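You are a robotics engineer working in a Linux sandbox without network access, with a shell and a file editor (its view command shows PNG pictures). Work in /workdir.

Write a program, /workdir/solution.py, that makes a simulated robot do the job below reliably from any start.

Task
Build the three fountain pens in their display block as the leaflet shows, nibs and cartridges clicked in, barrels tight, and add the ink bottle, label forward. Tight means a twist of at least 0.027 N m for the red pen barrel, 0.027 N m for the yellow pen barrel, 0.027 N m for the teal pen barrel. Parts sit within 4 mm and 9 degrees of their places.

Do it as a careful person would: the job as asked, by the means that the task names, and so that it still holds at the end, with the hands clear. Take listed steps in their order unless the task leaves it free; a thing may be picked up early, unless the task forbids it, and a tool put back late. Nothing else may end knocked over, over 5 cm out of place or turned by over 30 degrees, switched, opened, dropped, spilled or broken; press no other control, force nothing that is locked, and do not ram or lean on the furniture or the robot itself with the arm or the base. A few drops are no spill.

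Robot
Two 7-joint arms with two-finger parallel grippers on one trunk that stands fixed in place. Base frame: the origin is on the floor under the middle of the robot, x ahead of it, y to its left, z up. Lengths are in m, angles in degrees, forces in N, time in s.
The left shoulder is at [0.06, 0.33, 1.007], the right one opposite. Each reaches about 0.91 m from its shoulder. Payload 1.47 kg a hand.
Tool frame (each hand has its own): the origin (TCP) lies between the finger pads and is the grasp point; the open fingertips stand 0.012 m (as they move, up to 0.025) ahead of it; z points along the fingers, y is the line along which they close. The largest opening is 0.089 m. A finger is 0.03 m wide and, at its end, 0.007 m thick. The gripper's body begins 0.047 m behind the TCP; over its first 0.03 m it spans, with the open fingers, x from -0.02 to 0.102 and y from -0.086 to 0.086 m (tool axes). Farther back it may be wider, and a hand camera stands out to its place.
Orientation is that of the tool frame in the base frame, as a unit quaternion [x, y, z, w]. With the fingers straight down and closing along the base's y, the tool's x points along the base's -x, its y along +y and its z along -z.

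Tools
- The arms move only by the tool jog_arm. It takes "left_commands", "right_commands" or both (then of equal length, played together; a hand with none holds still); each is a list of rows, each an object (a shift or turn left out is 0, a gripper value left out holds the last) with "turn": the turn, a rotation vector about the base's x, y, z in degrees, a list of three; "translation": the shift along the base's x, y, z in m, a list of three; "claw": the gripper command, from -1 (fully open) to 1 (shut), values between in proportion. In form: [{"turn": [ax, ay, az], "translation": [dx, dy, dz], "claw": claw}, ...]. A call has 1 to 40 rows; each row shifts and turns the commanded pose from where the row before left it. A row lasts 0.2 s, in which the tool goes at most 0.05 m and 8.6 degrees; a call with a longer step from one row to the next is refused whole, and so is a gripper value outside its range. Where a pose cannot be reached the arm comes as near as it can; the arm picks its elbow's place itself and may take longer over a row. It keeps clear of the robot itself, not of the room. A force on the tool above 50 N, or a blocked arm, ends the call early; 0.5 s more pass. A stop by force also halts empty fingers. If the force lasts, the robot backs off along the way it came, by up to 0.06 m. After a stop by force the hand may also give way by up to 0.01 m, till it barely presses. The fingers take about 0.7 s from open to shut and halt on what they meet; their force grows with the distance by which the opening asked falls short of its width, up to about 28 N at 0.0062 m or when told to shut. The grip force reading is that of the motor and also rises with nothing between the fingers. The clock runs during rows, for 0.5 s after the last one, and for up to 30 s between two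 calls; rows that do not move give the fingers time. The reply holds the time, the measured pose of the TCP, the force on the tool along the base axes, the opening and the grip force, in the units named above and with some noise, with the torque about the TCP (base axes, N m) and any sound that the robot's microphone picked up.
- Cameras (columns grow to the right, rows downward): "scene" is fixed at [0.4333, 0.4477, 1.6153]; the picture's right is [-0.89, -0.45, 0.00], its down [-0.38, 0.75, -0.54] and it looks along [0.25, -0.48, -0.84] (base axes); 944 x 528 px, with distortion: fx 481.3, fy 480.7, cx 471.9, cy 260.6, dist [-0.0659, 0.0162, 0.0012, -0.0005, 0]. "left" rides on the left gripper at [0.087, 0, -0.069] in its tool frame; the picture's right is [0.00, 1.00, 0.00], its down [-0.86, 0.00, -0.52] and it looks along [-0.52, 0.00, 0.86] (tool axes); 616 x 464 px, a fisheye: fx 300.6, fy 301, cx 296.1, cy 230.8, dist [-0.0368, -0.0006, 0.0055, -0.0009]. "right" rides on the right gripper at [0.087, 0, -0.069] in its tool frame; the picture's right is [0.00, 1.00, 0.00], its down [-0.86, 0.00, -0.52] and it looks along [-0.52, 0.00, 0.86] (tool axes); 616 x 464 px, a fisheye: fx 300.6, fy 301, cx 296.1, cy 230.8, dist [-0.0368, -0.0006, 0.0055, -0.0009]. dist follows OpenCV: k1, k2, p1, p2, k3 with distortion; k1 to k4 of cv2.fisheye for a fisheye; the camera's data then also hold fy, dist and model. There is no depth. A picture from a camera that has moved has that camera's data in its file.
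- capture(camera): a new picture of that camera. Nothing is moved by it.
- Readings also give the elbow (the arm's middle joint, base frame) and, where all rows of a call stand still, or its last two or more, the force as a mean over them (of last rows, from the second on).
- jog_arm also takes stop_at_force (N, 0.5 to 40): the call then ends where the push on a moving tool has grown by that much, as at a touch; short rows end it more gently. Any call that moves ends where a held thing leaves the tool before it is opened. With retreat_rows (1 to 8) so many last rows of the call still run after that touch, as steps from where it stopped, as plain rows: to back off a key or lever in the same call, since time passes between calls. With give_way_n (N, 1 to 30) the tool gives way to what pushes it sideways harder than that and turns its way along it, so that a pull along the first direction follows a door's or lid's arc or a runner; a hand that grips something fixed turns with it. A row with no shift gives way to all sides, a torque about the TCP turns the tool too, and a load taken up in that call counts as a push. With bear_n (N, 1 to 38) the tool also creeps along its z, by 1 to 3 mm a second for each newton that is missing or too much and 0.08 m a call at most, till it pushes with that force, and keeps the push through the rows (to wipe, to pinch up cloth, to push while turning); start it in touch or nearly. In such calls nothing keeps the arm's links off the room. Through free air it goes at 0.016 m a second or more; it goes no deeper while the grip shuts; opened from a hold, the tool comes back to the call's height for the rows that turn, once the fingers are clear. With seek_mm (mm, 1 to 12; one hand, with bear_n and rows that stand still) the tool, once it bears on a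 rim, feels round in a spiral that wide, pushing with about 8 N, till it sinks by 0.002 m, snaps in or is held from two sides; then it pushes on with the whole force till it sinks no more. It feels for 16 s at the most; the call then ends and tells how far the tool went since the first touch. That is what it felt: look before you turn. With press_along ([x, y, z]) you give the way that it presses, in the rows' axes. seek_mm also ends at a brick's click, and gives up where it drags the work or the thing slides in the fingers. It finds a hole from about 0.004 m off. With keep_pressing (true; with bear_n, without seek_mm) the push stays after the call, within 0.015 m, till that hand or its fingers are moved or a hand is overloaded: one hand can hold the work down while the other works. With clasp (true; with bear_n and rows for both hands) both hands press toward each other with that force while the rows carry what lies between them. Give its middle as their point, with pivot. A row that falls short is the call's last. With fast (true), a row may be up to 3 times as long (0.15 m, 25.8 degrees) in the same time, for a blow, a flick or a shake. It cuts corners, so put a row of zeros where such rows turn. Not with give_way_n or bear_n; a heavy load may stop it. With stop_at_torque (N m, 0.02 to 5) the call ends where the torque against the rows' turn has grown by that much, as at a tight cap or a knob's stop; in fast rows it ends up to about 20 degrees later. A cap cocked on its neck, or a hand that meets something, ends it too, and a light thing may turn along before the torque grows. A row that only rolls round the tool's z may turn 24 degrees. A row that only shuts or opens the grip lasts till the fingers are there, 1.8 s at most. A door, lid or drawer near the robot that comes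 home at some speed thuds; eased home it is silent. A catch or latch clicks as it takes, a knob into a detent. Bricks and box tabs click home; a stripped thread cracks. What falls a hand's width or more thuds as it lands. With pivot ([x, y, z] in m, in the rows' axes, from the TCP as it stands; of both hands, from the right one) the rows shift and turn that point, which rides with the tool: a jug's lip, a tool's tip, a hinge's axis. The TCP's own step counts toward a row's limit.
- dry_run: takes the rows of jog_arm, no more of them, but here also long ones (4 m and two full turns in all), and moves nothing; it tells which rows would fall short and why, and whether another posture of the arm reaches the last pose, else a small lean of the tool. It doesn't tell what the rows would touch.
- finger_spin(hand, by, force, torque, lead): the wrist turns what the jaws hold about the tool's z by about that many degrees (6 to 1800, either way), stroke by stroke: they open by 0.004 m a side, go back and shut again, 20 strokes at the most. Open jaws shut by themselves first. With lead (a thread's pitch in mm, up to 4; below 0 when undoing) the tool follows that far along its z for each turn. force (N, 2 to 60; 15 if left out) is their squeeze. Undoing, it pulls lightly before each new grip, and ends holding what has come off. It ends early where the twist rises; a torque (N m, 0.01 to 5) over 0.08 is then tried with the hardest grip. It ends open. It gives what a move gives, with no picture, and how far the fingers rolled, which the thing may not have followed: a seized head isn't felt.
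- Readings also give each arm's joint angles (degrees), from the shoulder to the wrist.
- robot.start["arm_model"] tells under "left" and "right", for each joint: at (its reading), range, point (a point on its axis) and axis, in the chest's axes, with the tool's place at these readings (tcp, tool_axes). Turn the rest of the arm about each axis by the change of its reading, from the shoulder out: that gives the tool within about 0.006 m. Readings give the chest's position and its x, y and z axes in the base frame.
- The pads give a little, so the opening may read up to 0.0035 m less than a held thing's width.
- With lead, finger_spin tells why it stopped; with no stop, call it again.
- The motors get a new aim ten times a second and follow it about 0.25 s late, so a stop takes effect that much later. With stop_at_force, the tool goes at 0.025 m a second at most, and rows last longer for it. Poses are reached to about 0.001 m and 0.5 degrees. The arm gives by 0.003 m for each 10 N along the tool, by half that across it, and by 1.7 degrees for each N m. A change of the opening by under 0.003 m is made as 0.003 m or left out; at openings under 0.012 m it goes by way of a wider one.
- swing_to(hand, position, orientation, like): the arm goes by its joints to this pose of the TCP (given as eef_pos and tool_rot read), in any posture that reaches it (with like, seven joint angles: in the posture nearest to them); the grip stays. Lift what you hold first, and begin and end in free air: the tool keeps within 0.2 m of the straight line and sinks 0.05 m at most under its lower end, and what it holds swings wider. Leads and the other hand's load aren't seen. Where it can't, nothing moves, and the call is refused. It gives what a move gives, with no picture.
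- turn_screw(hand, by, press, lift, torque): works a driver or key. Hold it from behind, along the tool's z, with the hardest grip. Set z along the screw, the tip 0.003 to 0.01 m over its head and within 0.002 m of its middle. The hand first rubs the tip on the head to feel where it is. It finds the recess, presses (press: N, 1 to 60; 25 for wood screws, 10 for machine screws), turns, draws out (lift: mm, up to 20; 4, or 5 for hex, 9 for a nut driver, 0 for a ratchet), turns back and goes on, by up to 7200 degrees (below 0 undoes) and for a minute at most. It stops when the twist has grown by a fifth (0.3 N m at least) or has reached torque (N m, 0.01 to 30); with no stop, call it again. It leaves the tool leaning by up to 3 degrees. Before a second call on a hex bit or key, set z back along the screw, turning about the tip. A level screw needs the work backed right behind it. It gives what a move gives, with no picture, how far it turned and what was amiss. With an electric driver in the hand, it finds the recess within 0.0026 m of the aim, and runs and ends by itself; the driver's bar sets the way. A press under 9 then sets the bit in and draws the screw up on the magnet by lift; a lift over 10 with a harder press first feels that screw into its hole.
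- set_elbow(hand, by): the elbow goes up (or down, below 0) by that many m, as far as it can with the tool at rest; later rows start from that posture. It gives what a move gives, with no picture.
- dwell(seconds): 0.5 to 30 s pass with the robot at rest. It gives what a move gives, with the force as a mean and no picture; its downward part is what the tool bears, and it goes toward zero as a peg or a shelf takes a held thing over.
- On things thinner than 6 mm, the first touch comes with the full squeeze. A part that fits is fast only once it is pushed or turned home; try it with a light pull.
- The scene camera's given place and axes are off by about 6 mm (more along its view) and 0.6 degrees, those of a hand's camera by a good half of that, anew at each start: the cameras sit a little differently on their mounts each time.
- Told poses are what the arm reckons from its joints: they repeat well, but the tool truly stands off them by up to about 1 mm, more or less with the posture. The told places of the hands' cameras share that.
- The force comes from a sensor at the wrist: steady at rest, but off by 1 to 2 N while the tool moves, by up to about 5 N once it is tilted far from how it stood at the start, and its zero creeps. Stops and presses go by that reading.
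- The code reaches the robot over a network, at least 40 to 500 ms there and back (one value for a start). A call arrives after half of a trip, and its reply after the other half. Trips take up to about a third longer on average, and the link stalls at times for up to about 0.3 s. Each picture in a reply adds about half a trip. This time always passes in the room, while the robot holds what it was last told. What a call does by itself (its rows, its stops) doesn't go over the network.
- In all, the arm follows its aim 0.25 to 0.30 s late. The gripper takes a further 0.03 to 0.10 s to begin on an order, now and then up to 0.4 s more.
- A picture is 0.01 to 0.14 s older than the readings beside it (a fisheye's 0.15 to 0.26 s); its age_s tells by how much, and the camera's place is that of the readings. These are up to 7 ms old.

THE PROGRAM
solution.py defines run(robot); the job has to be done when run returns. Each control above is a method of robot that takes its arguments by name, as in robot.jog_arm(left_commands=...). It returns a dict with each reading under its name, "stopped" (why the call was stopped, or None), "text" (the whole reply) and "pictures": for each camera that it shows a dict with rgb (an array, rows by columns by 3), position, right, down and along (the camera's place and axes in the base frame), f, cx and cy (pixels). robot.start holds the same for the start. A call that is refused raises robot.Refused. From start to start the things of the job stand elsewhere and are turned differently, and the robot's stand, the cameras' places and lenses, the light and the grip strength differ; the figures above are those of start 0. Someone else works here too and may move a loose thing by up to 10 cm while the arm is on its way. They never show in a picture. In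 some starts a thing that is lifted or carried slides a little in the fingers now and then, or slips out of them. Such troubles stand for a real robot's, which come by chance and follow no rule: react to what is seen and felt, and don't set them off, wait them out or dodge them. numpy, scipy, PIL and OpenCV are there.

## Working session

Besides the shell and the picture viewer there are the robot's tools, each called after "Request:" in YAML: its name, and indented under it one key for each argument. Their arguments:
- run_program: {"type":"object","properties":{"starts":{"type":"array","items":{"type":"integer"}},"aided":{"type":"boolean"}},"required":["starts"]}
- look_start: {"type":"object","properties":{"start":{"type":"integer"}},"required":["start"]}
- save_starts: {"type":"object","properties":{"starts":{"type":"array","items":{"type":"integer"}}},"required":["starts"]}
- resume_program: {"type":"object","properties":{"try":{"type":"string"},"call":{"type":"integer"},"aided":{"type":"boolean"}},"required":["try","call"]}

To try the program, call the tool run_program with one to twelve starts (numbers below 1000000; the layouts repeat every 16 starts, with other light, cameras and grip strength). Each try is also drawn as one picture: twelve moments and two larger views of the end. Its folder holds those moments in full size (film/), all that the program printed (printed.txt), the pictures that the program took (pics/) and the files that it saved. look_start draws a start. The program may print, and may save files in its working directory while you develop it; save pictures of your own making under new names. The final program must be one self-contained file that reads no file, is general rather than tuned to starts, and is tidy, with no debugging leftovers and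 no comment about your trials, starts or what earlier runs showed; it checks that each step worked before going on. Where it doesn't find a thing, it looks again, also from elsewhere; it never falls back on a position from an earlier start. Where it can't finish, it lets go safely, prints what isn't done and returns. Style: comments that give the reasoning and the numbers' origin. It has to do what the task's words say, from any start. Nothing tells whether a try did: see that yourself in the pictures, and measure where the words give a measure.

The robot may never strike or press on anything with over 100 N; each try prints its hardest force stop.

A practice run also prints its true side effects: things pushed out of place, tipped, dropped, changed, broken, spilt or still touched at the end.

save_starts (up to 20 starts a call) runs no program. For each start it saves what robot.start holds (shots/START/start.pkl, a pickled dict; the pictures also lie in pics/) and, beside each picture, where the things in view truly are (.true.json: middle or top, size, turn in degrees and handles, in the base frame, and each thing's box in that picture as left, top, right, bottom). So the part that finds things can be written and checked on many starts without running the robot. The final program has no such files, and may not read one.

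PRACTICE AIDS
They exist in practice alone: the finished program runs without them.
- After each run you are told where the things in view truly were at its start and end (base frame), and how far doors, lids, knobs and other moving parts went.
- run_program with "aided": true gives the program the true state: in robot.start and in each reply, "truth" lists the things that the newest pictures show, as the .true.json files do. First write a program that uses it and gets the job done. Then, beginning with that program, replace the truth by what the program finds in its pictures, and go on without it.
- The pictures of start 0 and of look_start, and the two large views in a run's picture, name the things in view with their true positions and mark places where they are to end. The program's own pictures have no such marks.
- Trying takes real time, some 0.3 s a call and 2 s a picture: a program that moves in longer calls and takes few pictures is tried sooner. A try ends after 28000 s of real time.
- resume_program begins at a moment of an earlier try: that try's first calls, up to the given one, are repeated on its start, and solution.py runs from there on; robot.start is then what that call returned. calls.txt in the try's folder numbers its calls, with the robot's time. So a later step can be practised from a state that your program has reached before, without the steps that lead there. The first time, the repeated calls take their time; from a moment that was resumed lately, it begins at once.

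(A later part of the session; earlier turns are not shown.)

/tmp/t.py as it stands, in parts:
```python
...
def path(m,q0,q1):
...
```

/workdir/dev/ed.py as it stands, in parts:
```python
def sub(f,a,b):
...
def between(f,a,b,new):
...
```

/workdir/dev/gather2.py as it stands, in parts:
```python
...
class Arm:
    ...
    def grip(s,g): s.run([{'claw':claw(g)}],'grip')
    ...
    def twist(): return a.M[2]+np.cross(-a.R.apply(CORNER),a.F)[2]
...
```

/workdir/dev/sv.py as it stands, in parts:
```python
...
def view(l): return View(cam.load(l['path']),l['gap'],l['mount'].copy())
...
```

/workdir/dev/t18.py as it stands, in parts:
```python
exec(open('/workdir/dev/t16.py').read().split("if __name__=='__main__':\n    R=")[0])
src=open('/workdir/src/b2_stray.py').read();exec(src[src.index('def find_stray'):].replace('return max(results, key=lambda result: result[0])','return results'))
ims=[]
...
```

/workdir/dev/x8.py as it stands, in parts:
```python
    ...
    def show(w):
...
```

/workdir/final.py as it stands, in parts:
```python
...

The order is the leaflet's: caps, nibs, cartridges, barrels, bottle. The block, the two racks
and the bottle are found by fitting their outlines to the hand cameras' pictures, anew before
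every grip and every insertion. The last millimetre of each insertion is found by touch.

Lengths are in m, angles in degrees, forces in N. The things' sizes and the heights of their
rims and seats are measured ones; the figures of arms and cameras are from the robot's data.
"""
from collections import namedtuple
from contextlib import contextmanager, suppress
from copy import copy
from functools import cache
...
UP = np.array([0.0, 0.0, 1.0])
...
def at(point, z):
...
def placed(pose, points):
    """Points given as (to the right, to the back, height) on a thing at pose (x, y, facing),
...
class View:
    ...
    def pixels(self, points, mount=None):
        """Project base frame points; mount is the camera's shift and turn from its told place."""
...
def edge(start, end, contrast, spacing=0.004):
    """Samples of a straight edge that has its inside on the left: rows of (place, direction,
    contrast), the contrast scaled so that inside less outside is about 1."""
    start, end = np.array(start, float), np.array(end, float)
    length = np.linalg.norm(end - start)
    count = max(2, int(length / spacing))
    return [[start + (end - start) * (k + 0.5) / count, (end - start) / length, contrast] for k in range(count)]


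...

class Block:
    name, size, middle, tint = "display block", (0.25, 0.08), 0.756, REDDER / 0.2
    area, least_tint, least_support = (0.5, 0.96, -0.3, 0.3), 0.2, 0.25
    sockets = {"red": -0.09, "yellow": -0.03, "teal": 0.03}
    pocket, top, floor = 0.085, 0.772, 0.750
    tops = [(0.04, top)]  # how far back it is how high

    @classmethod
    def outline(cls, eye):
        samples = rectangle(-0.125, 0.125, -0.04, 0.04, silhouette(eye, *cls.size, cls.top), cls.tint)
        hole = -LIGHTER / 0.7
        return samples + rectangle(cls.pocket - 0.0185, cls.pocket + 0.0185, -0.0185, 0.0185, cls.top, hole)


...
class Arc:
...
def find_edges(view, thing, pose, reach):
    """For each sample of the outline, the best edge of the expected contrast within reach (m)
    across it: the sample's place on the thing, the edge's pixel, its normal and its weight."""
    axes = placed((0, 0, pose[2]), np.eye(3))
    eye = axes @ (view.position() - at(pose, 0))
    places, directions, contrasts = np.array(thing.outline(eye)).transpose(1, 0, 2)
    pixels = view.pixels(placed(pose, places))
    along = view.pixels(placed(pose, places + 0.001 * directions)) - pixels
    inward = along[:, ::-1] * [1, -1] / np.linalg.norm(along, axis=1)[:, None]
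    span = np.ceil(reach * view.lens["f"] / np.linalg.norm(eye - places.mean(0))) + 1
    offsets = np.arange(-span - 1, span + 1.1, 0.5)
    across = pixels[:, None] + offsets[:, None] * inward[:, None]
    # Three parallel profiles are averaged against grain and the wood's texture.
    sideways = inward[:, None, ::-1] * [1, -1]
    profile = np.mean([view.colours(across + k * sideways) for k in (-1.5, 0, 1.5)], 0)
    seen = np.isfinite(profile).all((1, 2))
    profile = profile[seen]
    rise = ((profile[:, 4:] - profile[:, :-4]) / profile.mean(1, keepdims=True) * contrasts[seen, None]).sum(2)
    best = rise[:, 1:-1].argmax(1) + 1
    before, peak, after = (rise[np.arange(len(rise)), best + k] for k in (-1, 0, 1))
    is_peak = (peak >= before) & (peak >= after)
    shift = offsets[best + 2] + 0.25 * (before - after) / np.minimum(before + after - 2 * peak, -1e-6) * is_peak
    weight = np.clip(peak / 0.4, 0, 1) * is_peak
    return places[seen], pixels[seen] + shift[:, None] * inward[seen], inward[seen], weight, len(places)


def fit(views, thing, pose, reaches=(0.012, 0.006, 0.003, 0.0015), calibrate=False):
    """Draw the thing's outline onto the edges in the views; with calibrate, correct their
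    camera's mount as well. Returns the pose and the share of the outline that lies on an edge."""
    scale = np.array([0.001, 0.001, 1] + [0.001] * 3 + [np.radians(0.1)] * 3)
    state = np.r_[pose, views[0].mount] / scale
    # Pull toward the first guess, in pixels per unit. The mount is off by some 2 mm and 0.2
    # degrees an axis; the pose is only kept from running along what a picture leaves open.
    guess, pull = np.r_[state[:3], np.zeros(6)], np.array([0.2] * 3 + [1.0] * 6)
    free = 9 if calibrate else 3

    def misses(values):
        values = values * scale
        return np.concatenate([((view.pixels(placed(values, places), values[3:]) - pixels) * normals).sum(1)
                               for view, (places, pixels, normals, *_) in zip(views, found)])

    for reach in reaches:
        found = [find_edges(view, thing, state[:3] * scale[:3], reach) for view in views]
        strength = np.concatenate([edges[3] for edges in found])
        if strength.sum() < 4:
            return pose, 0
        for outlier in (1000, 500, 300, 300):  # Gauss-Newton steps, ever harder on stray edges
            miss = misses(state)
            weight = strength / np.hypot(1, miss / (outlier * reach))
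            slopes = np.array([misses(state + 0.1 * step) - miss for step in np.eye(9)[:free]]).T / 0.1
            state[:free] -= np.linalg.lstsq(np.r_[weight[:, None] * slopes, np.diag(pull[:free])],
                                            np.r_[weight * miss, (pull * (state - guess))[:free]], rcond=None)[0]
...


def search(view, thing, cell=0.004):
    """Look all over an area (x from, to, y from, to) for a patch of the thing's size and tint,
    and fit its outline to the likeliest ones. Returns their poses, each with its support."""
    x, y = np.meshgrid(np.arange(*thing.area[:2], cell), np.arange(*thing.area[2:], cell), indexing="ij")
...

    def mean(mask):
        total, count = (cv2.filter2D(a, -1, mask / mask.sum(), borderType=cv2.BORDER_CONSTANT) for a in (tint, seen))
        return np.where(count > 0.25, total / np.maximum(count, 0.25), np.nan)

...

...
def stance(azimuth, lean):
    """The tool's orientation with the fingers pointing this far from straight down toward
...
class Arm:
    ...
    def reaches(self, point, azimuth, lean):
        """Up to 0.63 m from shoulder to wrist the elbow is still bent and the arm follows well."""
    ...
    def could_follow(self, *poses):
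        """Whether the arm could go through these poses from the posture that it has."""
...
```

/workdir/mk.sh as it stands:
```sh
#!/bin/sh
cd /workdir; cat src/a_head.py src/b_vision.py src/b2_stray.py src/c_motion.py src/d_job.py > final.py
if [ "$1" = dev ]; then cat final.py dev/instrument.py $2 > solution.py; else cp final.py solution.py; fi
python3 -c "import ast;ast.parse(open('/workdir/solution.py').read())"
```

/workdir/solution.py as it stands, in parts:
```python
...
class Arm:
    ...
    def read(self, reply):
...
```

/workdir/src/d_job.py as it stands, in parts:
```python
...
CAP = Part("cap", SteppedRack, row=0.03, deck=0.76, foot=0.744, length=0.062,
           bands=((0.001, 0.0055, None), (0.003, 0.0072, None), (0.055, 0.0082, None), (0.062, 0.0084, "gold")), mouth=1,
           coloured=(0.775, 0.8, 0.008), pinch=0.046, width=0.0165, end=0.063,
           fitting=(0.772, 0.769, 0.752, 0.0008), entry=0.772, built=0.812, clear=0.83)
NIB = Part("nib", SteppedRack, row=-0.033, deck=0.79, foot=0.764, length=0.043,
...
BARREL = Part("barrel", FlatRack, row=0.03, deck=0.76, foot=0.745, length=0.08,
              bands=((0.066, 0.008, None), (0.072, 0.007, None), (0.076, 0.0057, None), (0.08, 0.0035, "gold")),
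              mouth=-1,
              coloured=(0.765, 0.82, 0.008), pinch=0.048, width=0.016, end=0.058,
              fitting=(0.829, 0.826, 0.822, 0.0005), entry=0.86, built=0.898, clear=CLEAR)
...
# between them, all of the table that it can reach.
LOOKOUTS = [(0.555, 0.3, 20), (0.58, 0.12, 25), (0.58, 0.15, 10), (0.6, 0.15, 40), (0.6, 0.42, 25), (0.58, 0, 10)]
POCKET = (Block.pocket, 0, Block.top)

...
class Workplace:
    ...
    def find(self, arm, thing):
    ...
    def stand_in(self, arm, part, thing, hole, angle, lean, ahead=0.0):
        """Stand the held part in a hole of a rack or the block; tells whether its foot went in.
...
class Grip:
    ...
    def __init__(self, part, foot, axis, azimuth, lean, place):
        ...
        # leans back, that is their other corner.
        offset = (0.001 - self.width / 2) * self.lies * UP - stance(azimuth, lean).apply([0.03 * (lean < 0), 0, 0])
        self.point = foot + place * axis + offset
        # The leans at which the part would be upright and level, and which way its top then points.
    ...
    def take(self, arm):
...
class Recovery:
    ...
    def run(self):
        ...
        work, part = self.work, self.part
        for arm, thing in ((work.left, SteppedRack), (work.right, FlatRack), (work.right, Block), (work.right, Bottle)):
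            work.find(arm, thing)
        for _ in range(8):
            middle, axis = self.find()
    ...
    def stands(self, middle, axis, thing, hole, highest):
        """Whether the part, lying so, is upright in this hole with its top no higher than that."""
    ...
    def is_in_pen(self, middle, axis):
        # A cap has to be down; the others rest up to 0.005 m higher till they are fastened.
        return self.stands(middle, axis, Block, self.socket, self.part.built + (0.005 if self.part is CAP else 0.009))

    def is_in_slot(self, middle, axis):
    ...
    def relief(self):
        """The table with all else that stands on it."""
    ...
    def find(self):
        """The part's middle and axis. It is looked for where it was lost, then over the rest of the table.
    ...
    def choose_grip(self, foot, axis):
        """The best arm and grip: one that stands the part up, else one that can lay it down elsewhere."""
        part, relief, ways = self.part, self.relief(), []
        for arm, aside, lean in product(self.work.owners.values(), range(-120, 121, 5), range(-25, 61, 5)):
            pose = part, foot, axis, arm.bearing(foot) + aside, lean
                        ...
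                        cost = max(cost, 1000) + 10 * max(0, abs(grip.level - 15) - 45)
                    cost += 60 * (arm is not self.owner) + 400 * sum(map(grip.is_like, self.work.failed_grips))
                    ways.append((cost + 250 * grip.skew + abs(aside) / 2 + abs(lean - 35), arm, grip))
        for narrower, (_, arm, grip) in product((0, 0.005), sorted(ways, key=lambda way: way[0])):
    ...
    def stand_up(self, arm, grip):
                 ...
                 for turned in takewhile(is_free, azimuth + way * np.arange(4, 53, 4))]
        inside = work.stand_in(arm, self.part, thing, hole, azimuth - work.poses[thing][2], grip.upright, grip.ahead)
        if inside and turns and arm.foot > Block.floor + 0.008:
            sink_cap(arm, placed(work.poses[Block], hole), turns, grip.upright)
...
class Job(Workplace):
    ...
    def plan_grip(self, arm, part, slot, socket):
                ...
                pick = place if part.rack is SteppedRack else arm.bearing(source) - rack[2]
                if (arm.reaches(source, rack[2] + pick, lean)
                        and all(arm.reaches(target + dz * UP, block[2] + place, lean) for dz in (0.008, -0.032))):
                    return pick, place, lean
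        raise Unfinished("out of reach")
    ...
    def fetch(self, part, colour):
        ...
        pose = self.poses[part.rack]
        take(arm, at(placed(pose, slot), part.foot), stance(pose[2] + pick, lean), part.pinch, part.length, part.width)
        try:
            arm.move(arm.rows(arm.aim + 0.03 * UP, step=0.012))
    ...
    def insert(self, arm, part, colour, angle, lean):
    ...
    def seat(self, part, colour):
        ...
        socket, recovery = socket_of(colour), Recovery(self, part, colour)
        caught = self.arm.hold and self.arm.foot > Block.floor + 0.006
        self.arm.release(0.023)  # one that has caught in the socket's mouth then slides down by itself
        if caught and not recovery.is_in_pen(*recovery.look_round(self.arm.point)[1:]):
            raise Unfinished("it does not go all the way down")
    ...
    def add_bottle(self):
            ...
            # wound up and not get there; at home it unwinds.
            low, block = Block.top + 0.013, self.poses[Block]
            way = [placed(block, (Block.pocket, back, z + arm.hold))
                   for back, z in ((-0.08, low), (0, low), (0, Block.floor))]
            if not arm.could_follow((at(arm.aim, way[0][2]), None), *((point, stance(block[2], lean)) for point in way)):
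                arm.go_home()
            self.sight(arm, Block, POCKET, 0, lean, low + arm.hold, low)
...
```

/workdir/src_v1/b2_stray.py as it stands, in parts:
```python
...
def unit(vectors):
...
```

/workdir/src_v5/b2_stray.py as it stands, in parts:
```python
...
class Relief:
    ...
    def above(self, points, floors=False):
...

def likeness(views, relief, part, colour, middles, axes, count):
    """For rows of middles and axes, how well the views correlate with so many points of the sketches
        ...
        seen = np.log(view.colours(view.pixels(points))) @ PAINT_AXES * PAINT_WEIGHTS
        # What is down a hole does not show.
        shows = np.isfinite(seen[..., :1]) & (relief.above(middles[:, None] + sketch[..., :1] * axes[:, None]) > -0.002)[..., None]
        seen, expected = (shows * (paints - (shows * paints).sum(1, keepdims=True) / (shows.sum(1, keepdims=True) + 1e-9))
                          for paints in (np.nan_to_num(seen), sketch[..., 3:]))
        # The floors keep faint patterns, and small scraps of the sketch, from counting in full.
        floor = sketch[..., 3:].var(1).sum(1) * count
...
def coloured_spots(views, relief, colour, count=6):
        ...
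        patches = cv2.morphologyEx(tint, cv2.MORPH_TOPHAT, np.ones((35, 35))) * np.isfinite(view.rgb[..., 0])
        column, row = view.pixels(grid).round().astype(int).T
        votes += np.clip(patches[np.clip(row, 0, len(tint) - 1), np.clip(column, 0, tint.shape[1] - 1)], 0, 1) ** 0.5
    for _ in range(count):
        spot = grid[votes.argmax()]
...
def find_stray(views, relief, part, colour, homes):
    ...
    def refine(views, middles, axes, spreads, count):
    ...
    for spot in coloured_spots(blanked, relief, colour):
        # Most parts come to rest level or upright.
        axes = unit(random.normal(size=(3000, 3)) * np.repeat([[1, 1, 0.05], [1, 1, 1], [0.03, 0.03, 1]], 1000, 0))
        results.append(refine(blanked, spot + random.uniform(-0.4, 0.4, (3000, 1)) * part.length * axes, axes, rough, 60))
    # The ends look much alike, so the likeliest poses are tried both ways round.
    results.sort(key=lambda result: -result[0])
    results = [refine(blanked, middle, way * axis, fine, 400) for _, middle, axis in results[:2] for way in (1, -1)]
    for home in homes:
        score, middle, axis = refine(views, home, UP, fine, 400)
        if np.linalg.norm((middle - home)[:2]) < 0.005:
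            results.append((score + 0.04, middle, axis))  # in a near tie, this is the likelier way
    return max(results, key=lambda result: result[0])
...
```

```bash
cd /workdir; python3 - <<'E'
import sys;sys.path.insert(0,'dev')
from ed import *
S='/workdir/src/b2_stray.py'
between(A,'The order is the leaflet','from collections','''The order is the leaflet's: caps, nibs, cartridges, barrels, bottle. The block, the two racks
and the bottle are found by fitting their outlines to the hand cameras' pictures, anew before
every grip and every insertion. The last millimetre of each insertion is found by touch. A cap
is then checked by sight, a nib or cartridge by its click, a barrel by its twist. A part that
gets away is looked for, picked up as it lies and stood up again.

Lengths are in m, angles in degrees, forces in N. The things' sizes, colours and the heights of
their rims and seats are measured ones; the figures of arms and cameras are from the robot's data.
"""
''')
# ---- vision
sub(B,'''    return [[start + (end - start) * (k + 0.5) / count, (end - start) / length, contrast] for k in range(count)]
''','''    direction = (end - start) / length
    return [[start + direction * length * (k + 0.5) / count, direction, contrast] for k in range(count)]
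''')
sub(B,'''class Block:
    name, size''','''class Block:
    """Each thing has an outline, a tint against the table at the height of its middle, an area (x from,
    to, y from, to) in which to look for it, and how much of its tint and its outline must show."""
    name, size''')
sub(B,'''    rise = ((profile[:, 4:] - profile[:, :-4]) / profile.mean(1, keepdims=True) * contrasts[seen, None]).sum(2)
''','''    profile /= profile.mean(1, keepdims=True)
    rise = ((profile[:, 4:] - profile[:, :-4]) * contrasts[seen, None]).sum(2)
''')
sub(B,'''    shift = offsets[best + 2] + 0.25 * (before - after) / np.minimum(before + after - 2 * peak, -1e-6) * is_peak
''','''    vertex = (before - after) / np.minimum(before + after - 2 * peak, -1e-6) / 2  # of their parabola
    shift = offsets[best + 2] + 0.5 * vertex * is_peak
''')
between(B,'''            state[:free] -= np.linalg.lstsq''','''def search''','''            matrix = np.r_[weight[:, None] * slopes, np.diag(pull[:free])]
            errors = np.r_[weight * miss, (pull * (state - guess))[:free]]
            state[:free] -= np.linalg.lstsq(matrix, errors, rcond=None)[0]
        views[0].mount[:] = state[3:] * scale[3:]
    on_edge = (abs(misses(state)) < 1) & (strength > 0.4)
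    return state[:3] * scale[:3], on_edge.sum() / sum(edges[4] for edges in found)


''')
sub(B,'''    """Look all over an area (x from, to, y from, to) for a patch of the thing's size and tint,
    and fit its outline to the likeliest ones. Returns their poses, each with its support."""''',
'''    """Look all over the thing's area for patches of its size and tint, and fit its outline to the
    likeliest ones. Returns their poses, each with its support."""''')
sub(B,'''        total, count = (cv2.filter2D(a, -1, mask / mask.sum(), borderType=cv2.BORDER_CONSTANT) for a in (tint, seen))
''','''        total, count = (cv2.filter2D(values, -1, mask / mask.sum(), borderType=cv2.BORDER_CONSTANT)
                        for values in (tint, seen))
''')
# ---- stray
between(S,'''        # What is down a hole does not show.''','''        # The floors keep''','''        # What is down a hole does not show.
        heights = relief.above(middles[:, None] + sketch[..., :1] * axes[:, None])
        shows = np.isfinite(seen[..., :1]) & (heights[..., None] > -0.002)
        seen, expected = centred(np.nan_to_num(seen), shows), centred(sketch[..., 3:], shows)
''')
sub(S,'''def likeness(views''','''def centred(paints, shows):
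    """The paints that show, less their mean."""
    mean = (shows * paints).sum(1, keepdims=True) / (shows.sum(1, keepdims=True) + 1e-9)
    return shows * (paints - mean)


def likeness(views''')
sub(S,'''        column, row = view.pixels(grid).round().astype(int).T
        votes += np.clip(patches[np.clip(row, 0, len(tint) - 1), np.clip(column, 0, tint.shape[1] - 1)], 0, 1) ** 0.5
''','''        column, row = np.clip(view.pixels(grid).round().astype(int), 0, np.subtract(tint.shape[::-1], 1)).T
        votes += np.clip(patches[row, column], 0, 1) ** 0.5
''')
between(S,'''        # Most parts come to rest level''','''    for home in homes:''','''        # Most parts come to rest level or upright.
        spreads = np.repeat([[1, 1, 0.05], [1, 1, 1], [0.03, 0.03, 1]], 1000, 0)
        axes = unit(random.normal(scale=spreads))
        middles = spot + random.uniform(-0.4, 0.4, (len(axes), 1)) * part.length * axes
        results.append(refine(blanked, middles, axes, rough, 60))
    # The ends look much alike, so the likeliest poses are tried both ways round.
    results.sort(key=lambda result: -result[0])
    results = [refine(blanked, middle, way * axis, fine, 400)
               for (_, middle, axis), way in product(results[:2], (1, -1))]
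''')
# ---- job
sub(D,'''           bands=((0.001, 0.0055, None), (0.003, 0.0072, None), (0.055, 0.0082, None), (0.062, 0.0084, "gold")), mouth=1,
''','''           bands=((0.001, 0.0055, None), (0.003, 0.0072, None), (0.055, 0.0082, None),
                  (0.062, 0.0084, "gold")), mouth=1,
''')
sub(D,'''              bands=((0.066, 0.008, None), (0.072, 0.007, None), (0.076, 0.0057, None), (0.08, 0.0035, "gold")),
              mouth=-1,
''','''              bands=((0.066, 0.008, None), (0.072, 0.007, None), (0.076, 0.0057, None),
                     (0.08, 0.0035, "gold")), mouth=-1,
''')
sub(D,'''(0.6, 0.15, 40), (0.6, 0.42, 25), (0.58, 0, 10)]''','''(0.6, 0.15, 40),
            (0.6, 0.42, 25), (0.58, 0, 10)]''')
sub(D,'''        offset = (0.001 - self.width / 2) * self.lies * UP - stance(azimuth, lean).apply([0.03 * (lean < 0), 0, 0])
''','''        other_corner = stance(azimuth, lean).apply([0.03 * (lean < 0), 0, 0])
        offset = (0.001 - self.width / 2) * self.lies * UP - other_corner
''')
sub(D,'''        for arm, thing in ((work.left, SteppedRack), (work.right, FlatRack), (work.right, Block), (work.right, Bottle)):
            work.find(arm, thing)
''','''        for thing in (SteppedRack, FlatRack, Block, Bottle):  # the fingers have to keep clear of them all
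            work.find(work.owners.get(thing, work.right), thing)
''')
sub(D,'''        return self.stands(middle, axis, Block, self.socket, self.part.built + (0.005 if self.part is CAP else 0.009))
''','''        highest = self.part.built + (0.005 if self.part is CAP else 0.009)
        return self.stands(middle, axis, Block, self.socket, highest)
''')
sub(D,'''                    cost += 60 * (arm is not self.owner) + 400 * sum(map(grip.is_like, self.work.failed_grips))
''','''                    cost += 400 * sum(map(grip.is_like, self.work.failed_grips))
                    cost += 60 * (arm is not self.owner)
''')
sub(D,'''        """The best arm and grip: one that stands the part up, else one that can lay it down elsewhere."""
''','''        """The best arm and grip: one that stands the part up, else one that can lay it down elsewhere.
        Costs from 1000 on rank the kinds of grip; within a kind, square and easy ones come first."""
''')
sub(D,'''        inside = work.stand_in(arm, self.part, thing, hole, azimuth - work.poses[thing][2], grip.upright, grip.ahead)
''','''        angle = azimuth - work.poses[thing][2]
        inside = work.stand_in(arm, self.part, thing, hole, angle, grip.upright, grip.ahead)
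''')
sub(D,'''                if (arm.reaches(source, rack[2] + pick, lean)
                        and all(arm.reaches(target + dz * UP, block[2] + place, lean) for dz in (0.008, -0.032))):
''','''                ends = (target + 0.008 * UP, target - 0.032 * UP)  # of the way in
                if (arm.reaches(source, rack[2] + pick, lean)
                        and all(arm.reaches(end, block[2] + place, lean) for end in ends)):
''')
sub(D,'''        take(arm, at(placed(pose, slot), part.foot), stance(pose[2] + pick, lean), part.pinch, part.length, part.width)
''','''        foot = at(placed(pose, slot), part.foot)
        take(arm, foot, stance(pose[2] + pick, lean), part.pinch, part.length, part.width)
''')
sub(D,'''            low, block = Block.top + 0.013, self.poses[Block]
            way = [placed(block, (Block.pocket, back, z + arm.hold))
                   for back, z in ((-0.08, low), (0, low), (0, Block.floor))]
            if not arm.could_follow((at(arm.aim, way[0][2]), None), *((point, stance(block[2], lean)) for point in way)):
''','''            low, block = Block.top + 0.013, self.poses[Block]
            way = [(placed(block, (Block.pocket, back, z + arm.hold)), stance(block[2], lean))
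                   for back, z in ((-0.08, low), (0, low), (0, Block.floor))]
            if not arm.could_follow((at(arm.aim, low + arm.hold), None), *way):
''')
sub(D,'''        caught = self.arm.hold and self.arm.foot > Block.floor + 0.006
''','''        fetched = self.arm.hold > 0
''')
sub(D,"        if caught and not recovery","        if fetched and not recovery")
E
./mk.sh; awk 'length>110{print FILENAME": "FNR": "length}' src/*.py; sed -n '/^class Job/,$p' src/d_job.py | head -130
```

```text
class Job(Workplace):
    """The steps of the leaflet."""

    def attempt(self, what, step, *arguments):
        """Try a step up to eight times, each from a new look; tells whether it was done."""
        for _ in range(8):
            try:
                step(*arguments)
                return True
            except (Unfinished, self.arm.robot.Refused) as trouble:
                print(f"{what}: {trouble}")
                self.arm.aim_here()
                self.arm.release(np.clip(self.arm.gap + 0.008, 0.03, OPENING))
                self.arm.go_home()
        return False

    def plan_grip(self, arm, part, slot, socket):
        """The least lean within reach, and the hand's angles to the rack's and the block's facing.
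        From 30 degrees on the gripper passes over the part that it holds. Caps and nibs stand in the
        rack turned as they go into the block, so for them both angles are the same."""
        rack, block = self.poses[part.rack], self.poses[Block]
        source = at(placed(rack, slot), part.foot + part.pinch)
        target = at(placed(block, socket), part.entry + part.pinch)
        for lean in range(30, 61):
            for aside in sorted(range(-24, 25, 3), key=abs):
                place = arm.bearing(target) + aside - block[2]
                pick = place if part.rack is SteppedRack else arm.bearing(source) - rack[2]
                ends = (target + 0.008 * UP, target - 0.032 * UP)  # of the way in
                if (arm.reaches(source, rack[2] + pick, lean)
                        and all(arm.reaches(end, block[2] + place, lean) for end in ends)):
                    return pick, place, lean
        raise Unfinished("out of reach")

    def add_part(self, part, colour):
        """Bring a part into its pen and fasten it. After any trouble, first see what has become of it."""
        try:
            if (part, colour) not in self.lost or not Recovery(self, part, colour).run():
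                self.fetch(part, colour)
            {CAP: self.seat, BARREL: self.tighten}.get(part, self.click_in)(part, colour)
        except Unfinished:
            if self.arm.hold or (part, colour) not in self.lost:
                self.lost[part, colour] = self.arm.point
            raise
        self.added.add((part, colour))

    def fetch(self, part, colour):
        """Bring a part from its slot to where it rests in its pen, and keep hold of it."""
        arm, slot = self.take_arm(self.owners[part.rack]), self.slots[part, colour]
        pick, place, lean = self.plan_grip(arm, part, slot, socket_of(colour))
        arm.release(0.03)  # narrow enough to pass between neighbours 0.06 m apart
        self.sight(arm, part.rack, slot, pick, lean, 0.85, part.clear)
        pose = self.poses[part.rack]
        foot = at(placed(pose, slot), part.foot)
        take(arm, foot, stance(pose[2] + pick, lean), part.pinch, part.length, part.width)
        try:
            arm.move(arm.rows(arm.aim + 0.03 * UP, step=0.012))
            self.insert(arm, part, colour, place, lean)
        except Unfinished:
            if arm.gap > 0.004:  # its slot also stands it upright again
                arm.aim_here()
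                self.stand_in(arm, part, part.rack, slot, pick, lean)
                arm.release(arm.gap + 0.006)
            raise

    def insert(self, arm, part, colour, angle, lean):
        hover = part.entry + 0.008 + arm.hold
        view = self.sight(arm, Block, socket_of(colour), angle, lean, max(hover, 0.85), part.clear)
        if abs(arm.gap - part.width) > 0.003:
            raise Unfinished("it slipped from the fingers")
        azimuth, aim = self.poses[Block][2] + angle, placed(self.poses[Block], socket_of(colour))
        if part is BARREL:
            aim = aim - self.barrel_offset(arm, view, colour, azimuth)
        arm.over(at(aim, hover), stance(azimuth, lean))
        if peck(arm, aim, *part.fitting, tries=25 if part is BARREL else 80):
            return
        if part is not BARREL or arm.foot > CARTRIDGE.built:
            raise Unfinished("it does not go in")
        # A touch on the rim can catch the barrel's thread, and then the pen hangs from it. So it is
        # left there: let go, the pen drops back, and the twist will tell whether the barrel is on.
        arm.move(arm.rows(at(aim, arm.aim[2])))
        arm.feel(part.fitting[2])

    @staticmethod
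    def barrel_offset(arm, view, colour, azimuth):
        """Where the held barrel's foot is from the corner; it has only 0.5 mm of play on the nib."""
        rim = Arc(arm.foot, 0.008, PEN_TINTS[colour], range(15, 166, 10))
        whole = View(view.lens, arm.gap, arm.mount, masked=False)
        foot, support = fit([whole], rim, at(arm.point, azimuth), (0.004, 0.002, 0.0015))
        # With much lean the barrel's top hides its foot from the camera.
        return at(foot - arm.point, 0) if support > 0.5 else np.zeros(3)

    def face_pen(self, colour, height, clear):
        """Look at a pen's socket with the nearer arm, which can swing the wider strokes about it. Returns
        that arm, the pen's axis at this height, and the strokes' azimuth, half width and lean."""
        axis = at(placed(self.poses[Block], socket_of(colour)), height)
        arm = self.take_arm(self.nearer_arm(axis))
        azimuth = arm.bearing(axis)
        lean, half = next(((lean, half) for lean in (45, 52, 60) for half in range(48, 23, -4)
                           if arm.reaches(axis, azimuth + half, lean)), (60, 20))
        arm.release(0.028)
        self.sight(arm, Block, socket_of(colour), azimuth - self.poses[Block][2], 35, clear + 0.005, clear)
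        return arm, at(placed(self.poses[Block], socket_of(colour)), height), azimuth, half, lean

    def seat(self, part, colour):
        """See to it that a cap's clip is in the socket's notch. Straight from its slot it is turned right.
        Turned otherwise it rests on its clip, 0.0135 m higher, but it also goes down at 45 and at 135
        degrees to either side. From there it is turned on to the next angle at which it does."""
        socket, recovery = socket_of(colour), Recovery(self, part, colour)
        fetched = self.arm.hold > 0
        self.arm.release(0.023)  # one that has caught in the socket's mouth then slides down by itself
        if fetched and not recovery.is_in_pen(*recovery.look_round(self.arm.point)[1:]):
            raise Unfinished("it does not go all the way down")
        if (part, colour) not in self.lost:
            return
        for _ in range(6):
            # Seen from 0.08 m farther off, the clip stands out from the cap.
            arm = self.take_arm(self.nearer_arm(placed(self.poses[Block], socket)))
            view = self.sight(arm, Block, np.add(socket, (0, -0.08, 0)), 0, 45, 0.85, 0.85)
            if shows_clip(view, placed(self.poses[Block], socket), colour):
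                return
            arm, foot, azimuth, *_ = self.face_pen(colour, Block.floor, 0.84)
            take(arm, foot, stance(azimuth + 44, 58), 0.05, part.length, part.width)  # above the clip
            arm.move(arm.rows(arm.aim + 0.0135 * UP, step=0.006), exact=False)
            if not sink_cap(arm, foot, azimuth + 44 - np.r_[38:55:4, 82:99:4], 58):
                break
            arm.release(0.023)
        raise Unfinished("its clip does not go into the notch")

    def click_in(self, part, colour):
        """Click a nib or cartridge home; one that is no longer held rests 0.004 m above that."""
```

```bash
cd /workdir; grep -l "crack" runs/*/log.txt | head; ./mk.sh; python3 - <<'E'
import ast,re
src=open('/workdir/solution.py').read();t=ast.parse(src)
names=[a.asname or a.name for n in t.body if isinstance(n,(ast.Import,ast.ImportFrom)) for a in n.names]
defs=[n.name for n in ast.walk(t) if isinstance(n,(ast.FunctionDef,ast.ClassDef))]
print([n for n in names+defs if len(re.findall(r'\b'+n+r'\b',src))<2], len(src.splitlines()))
E
cp -r src src_v6
```

```text
[] 1397
```

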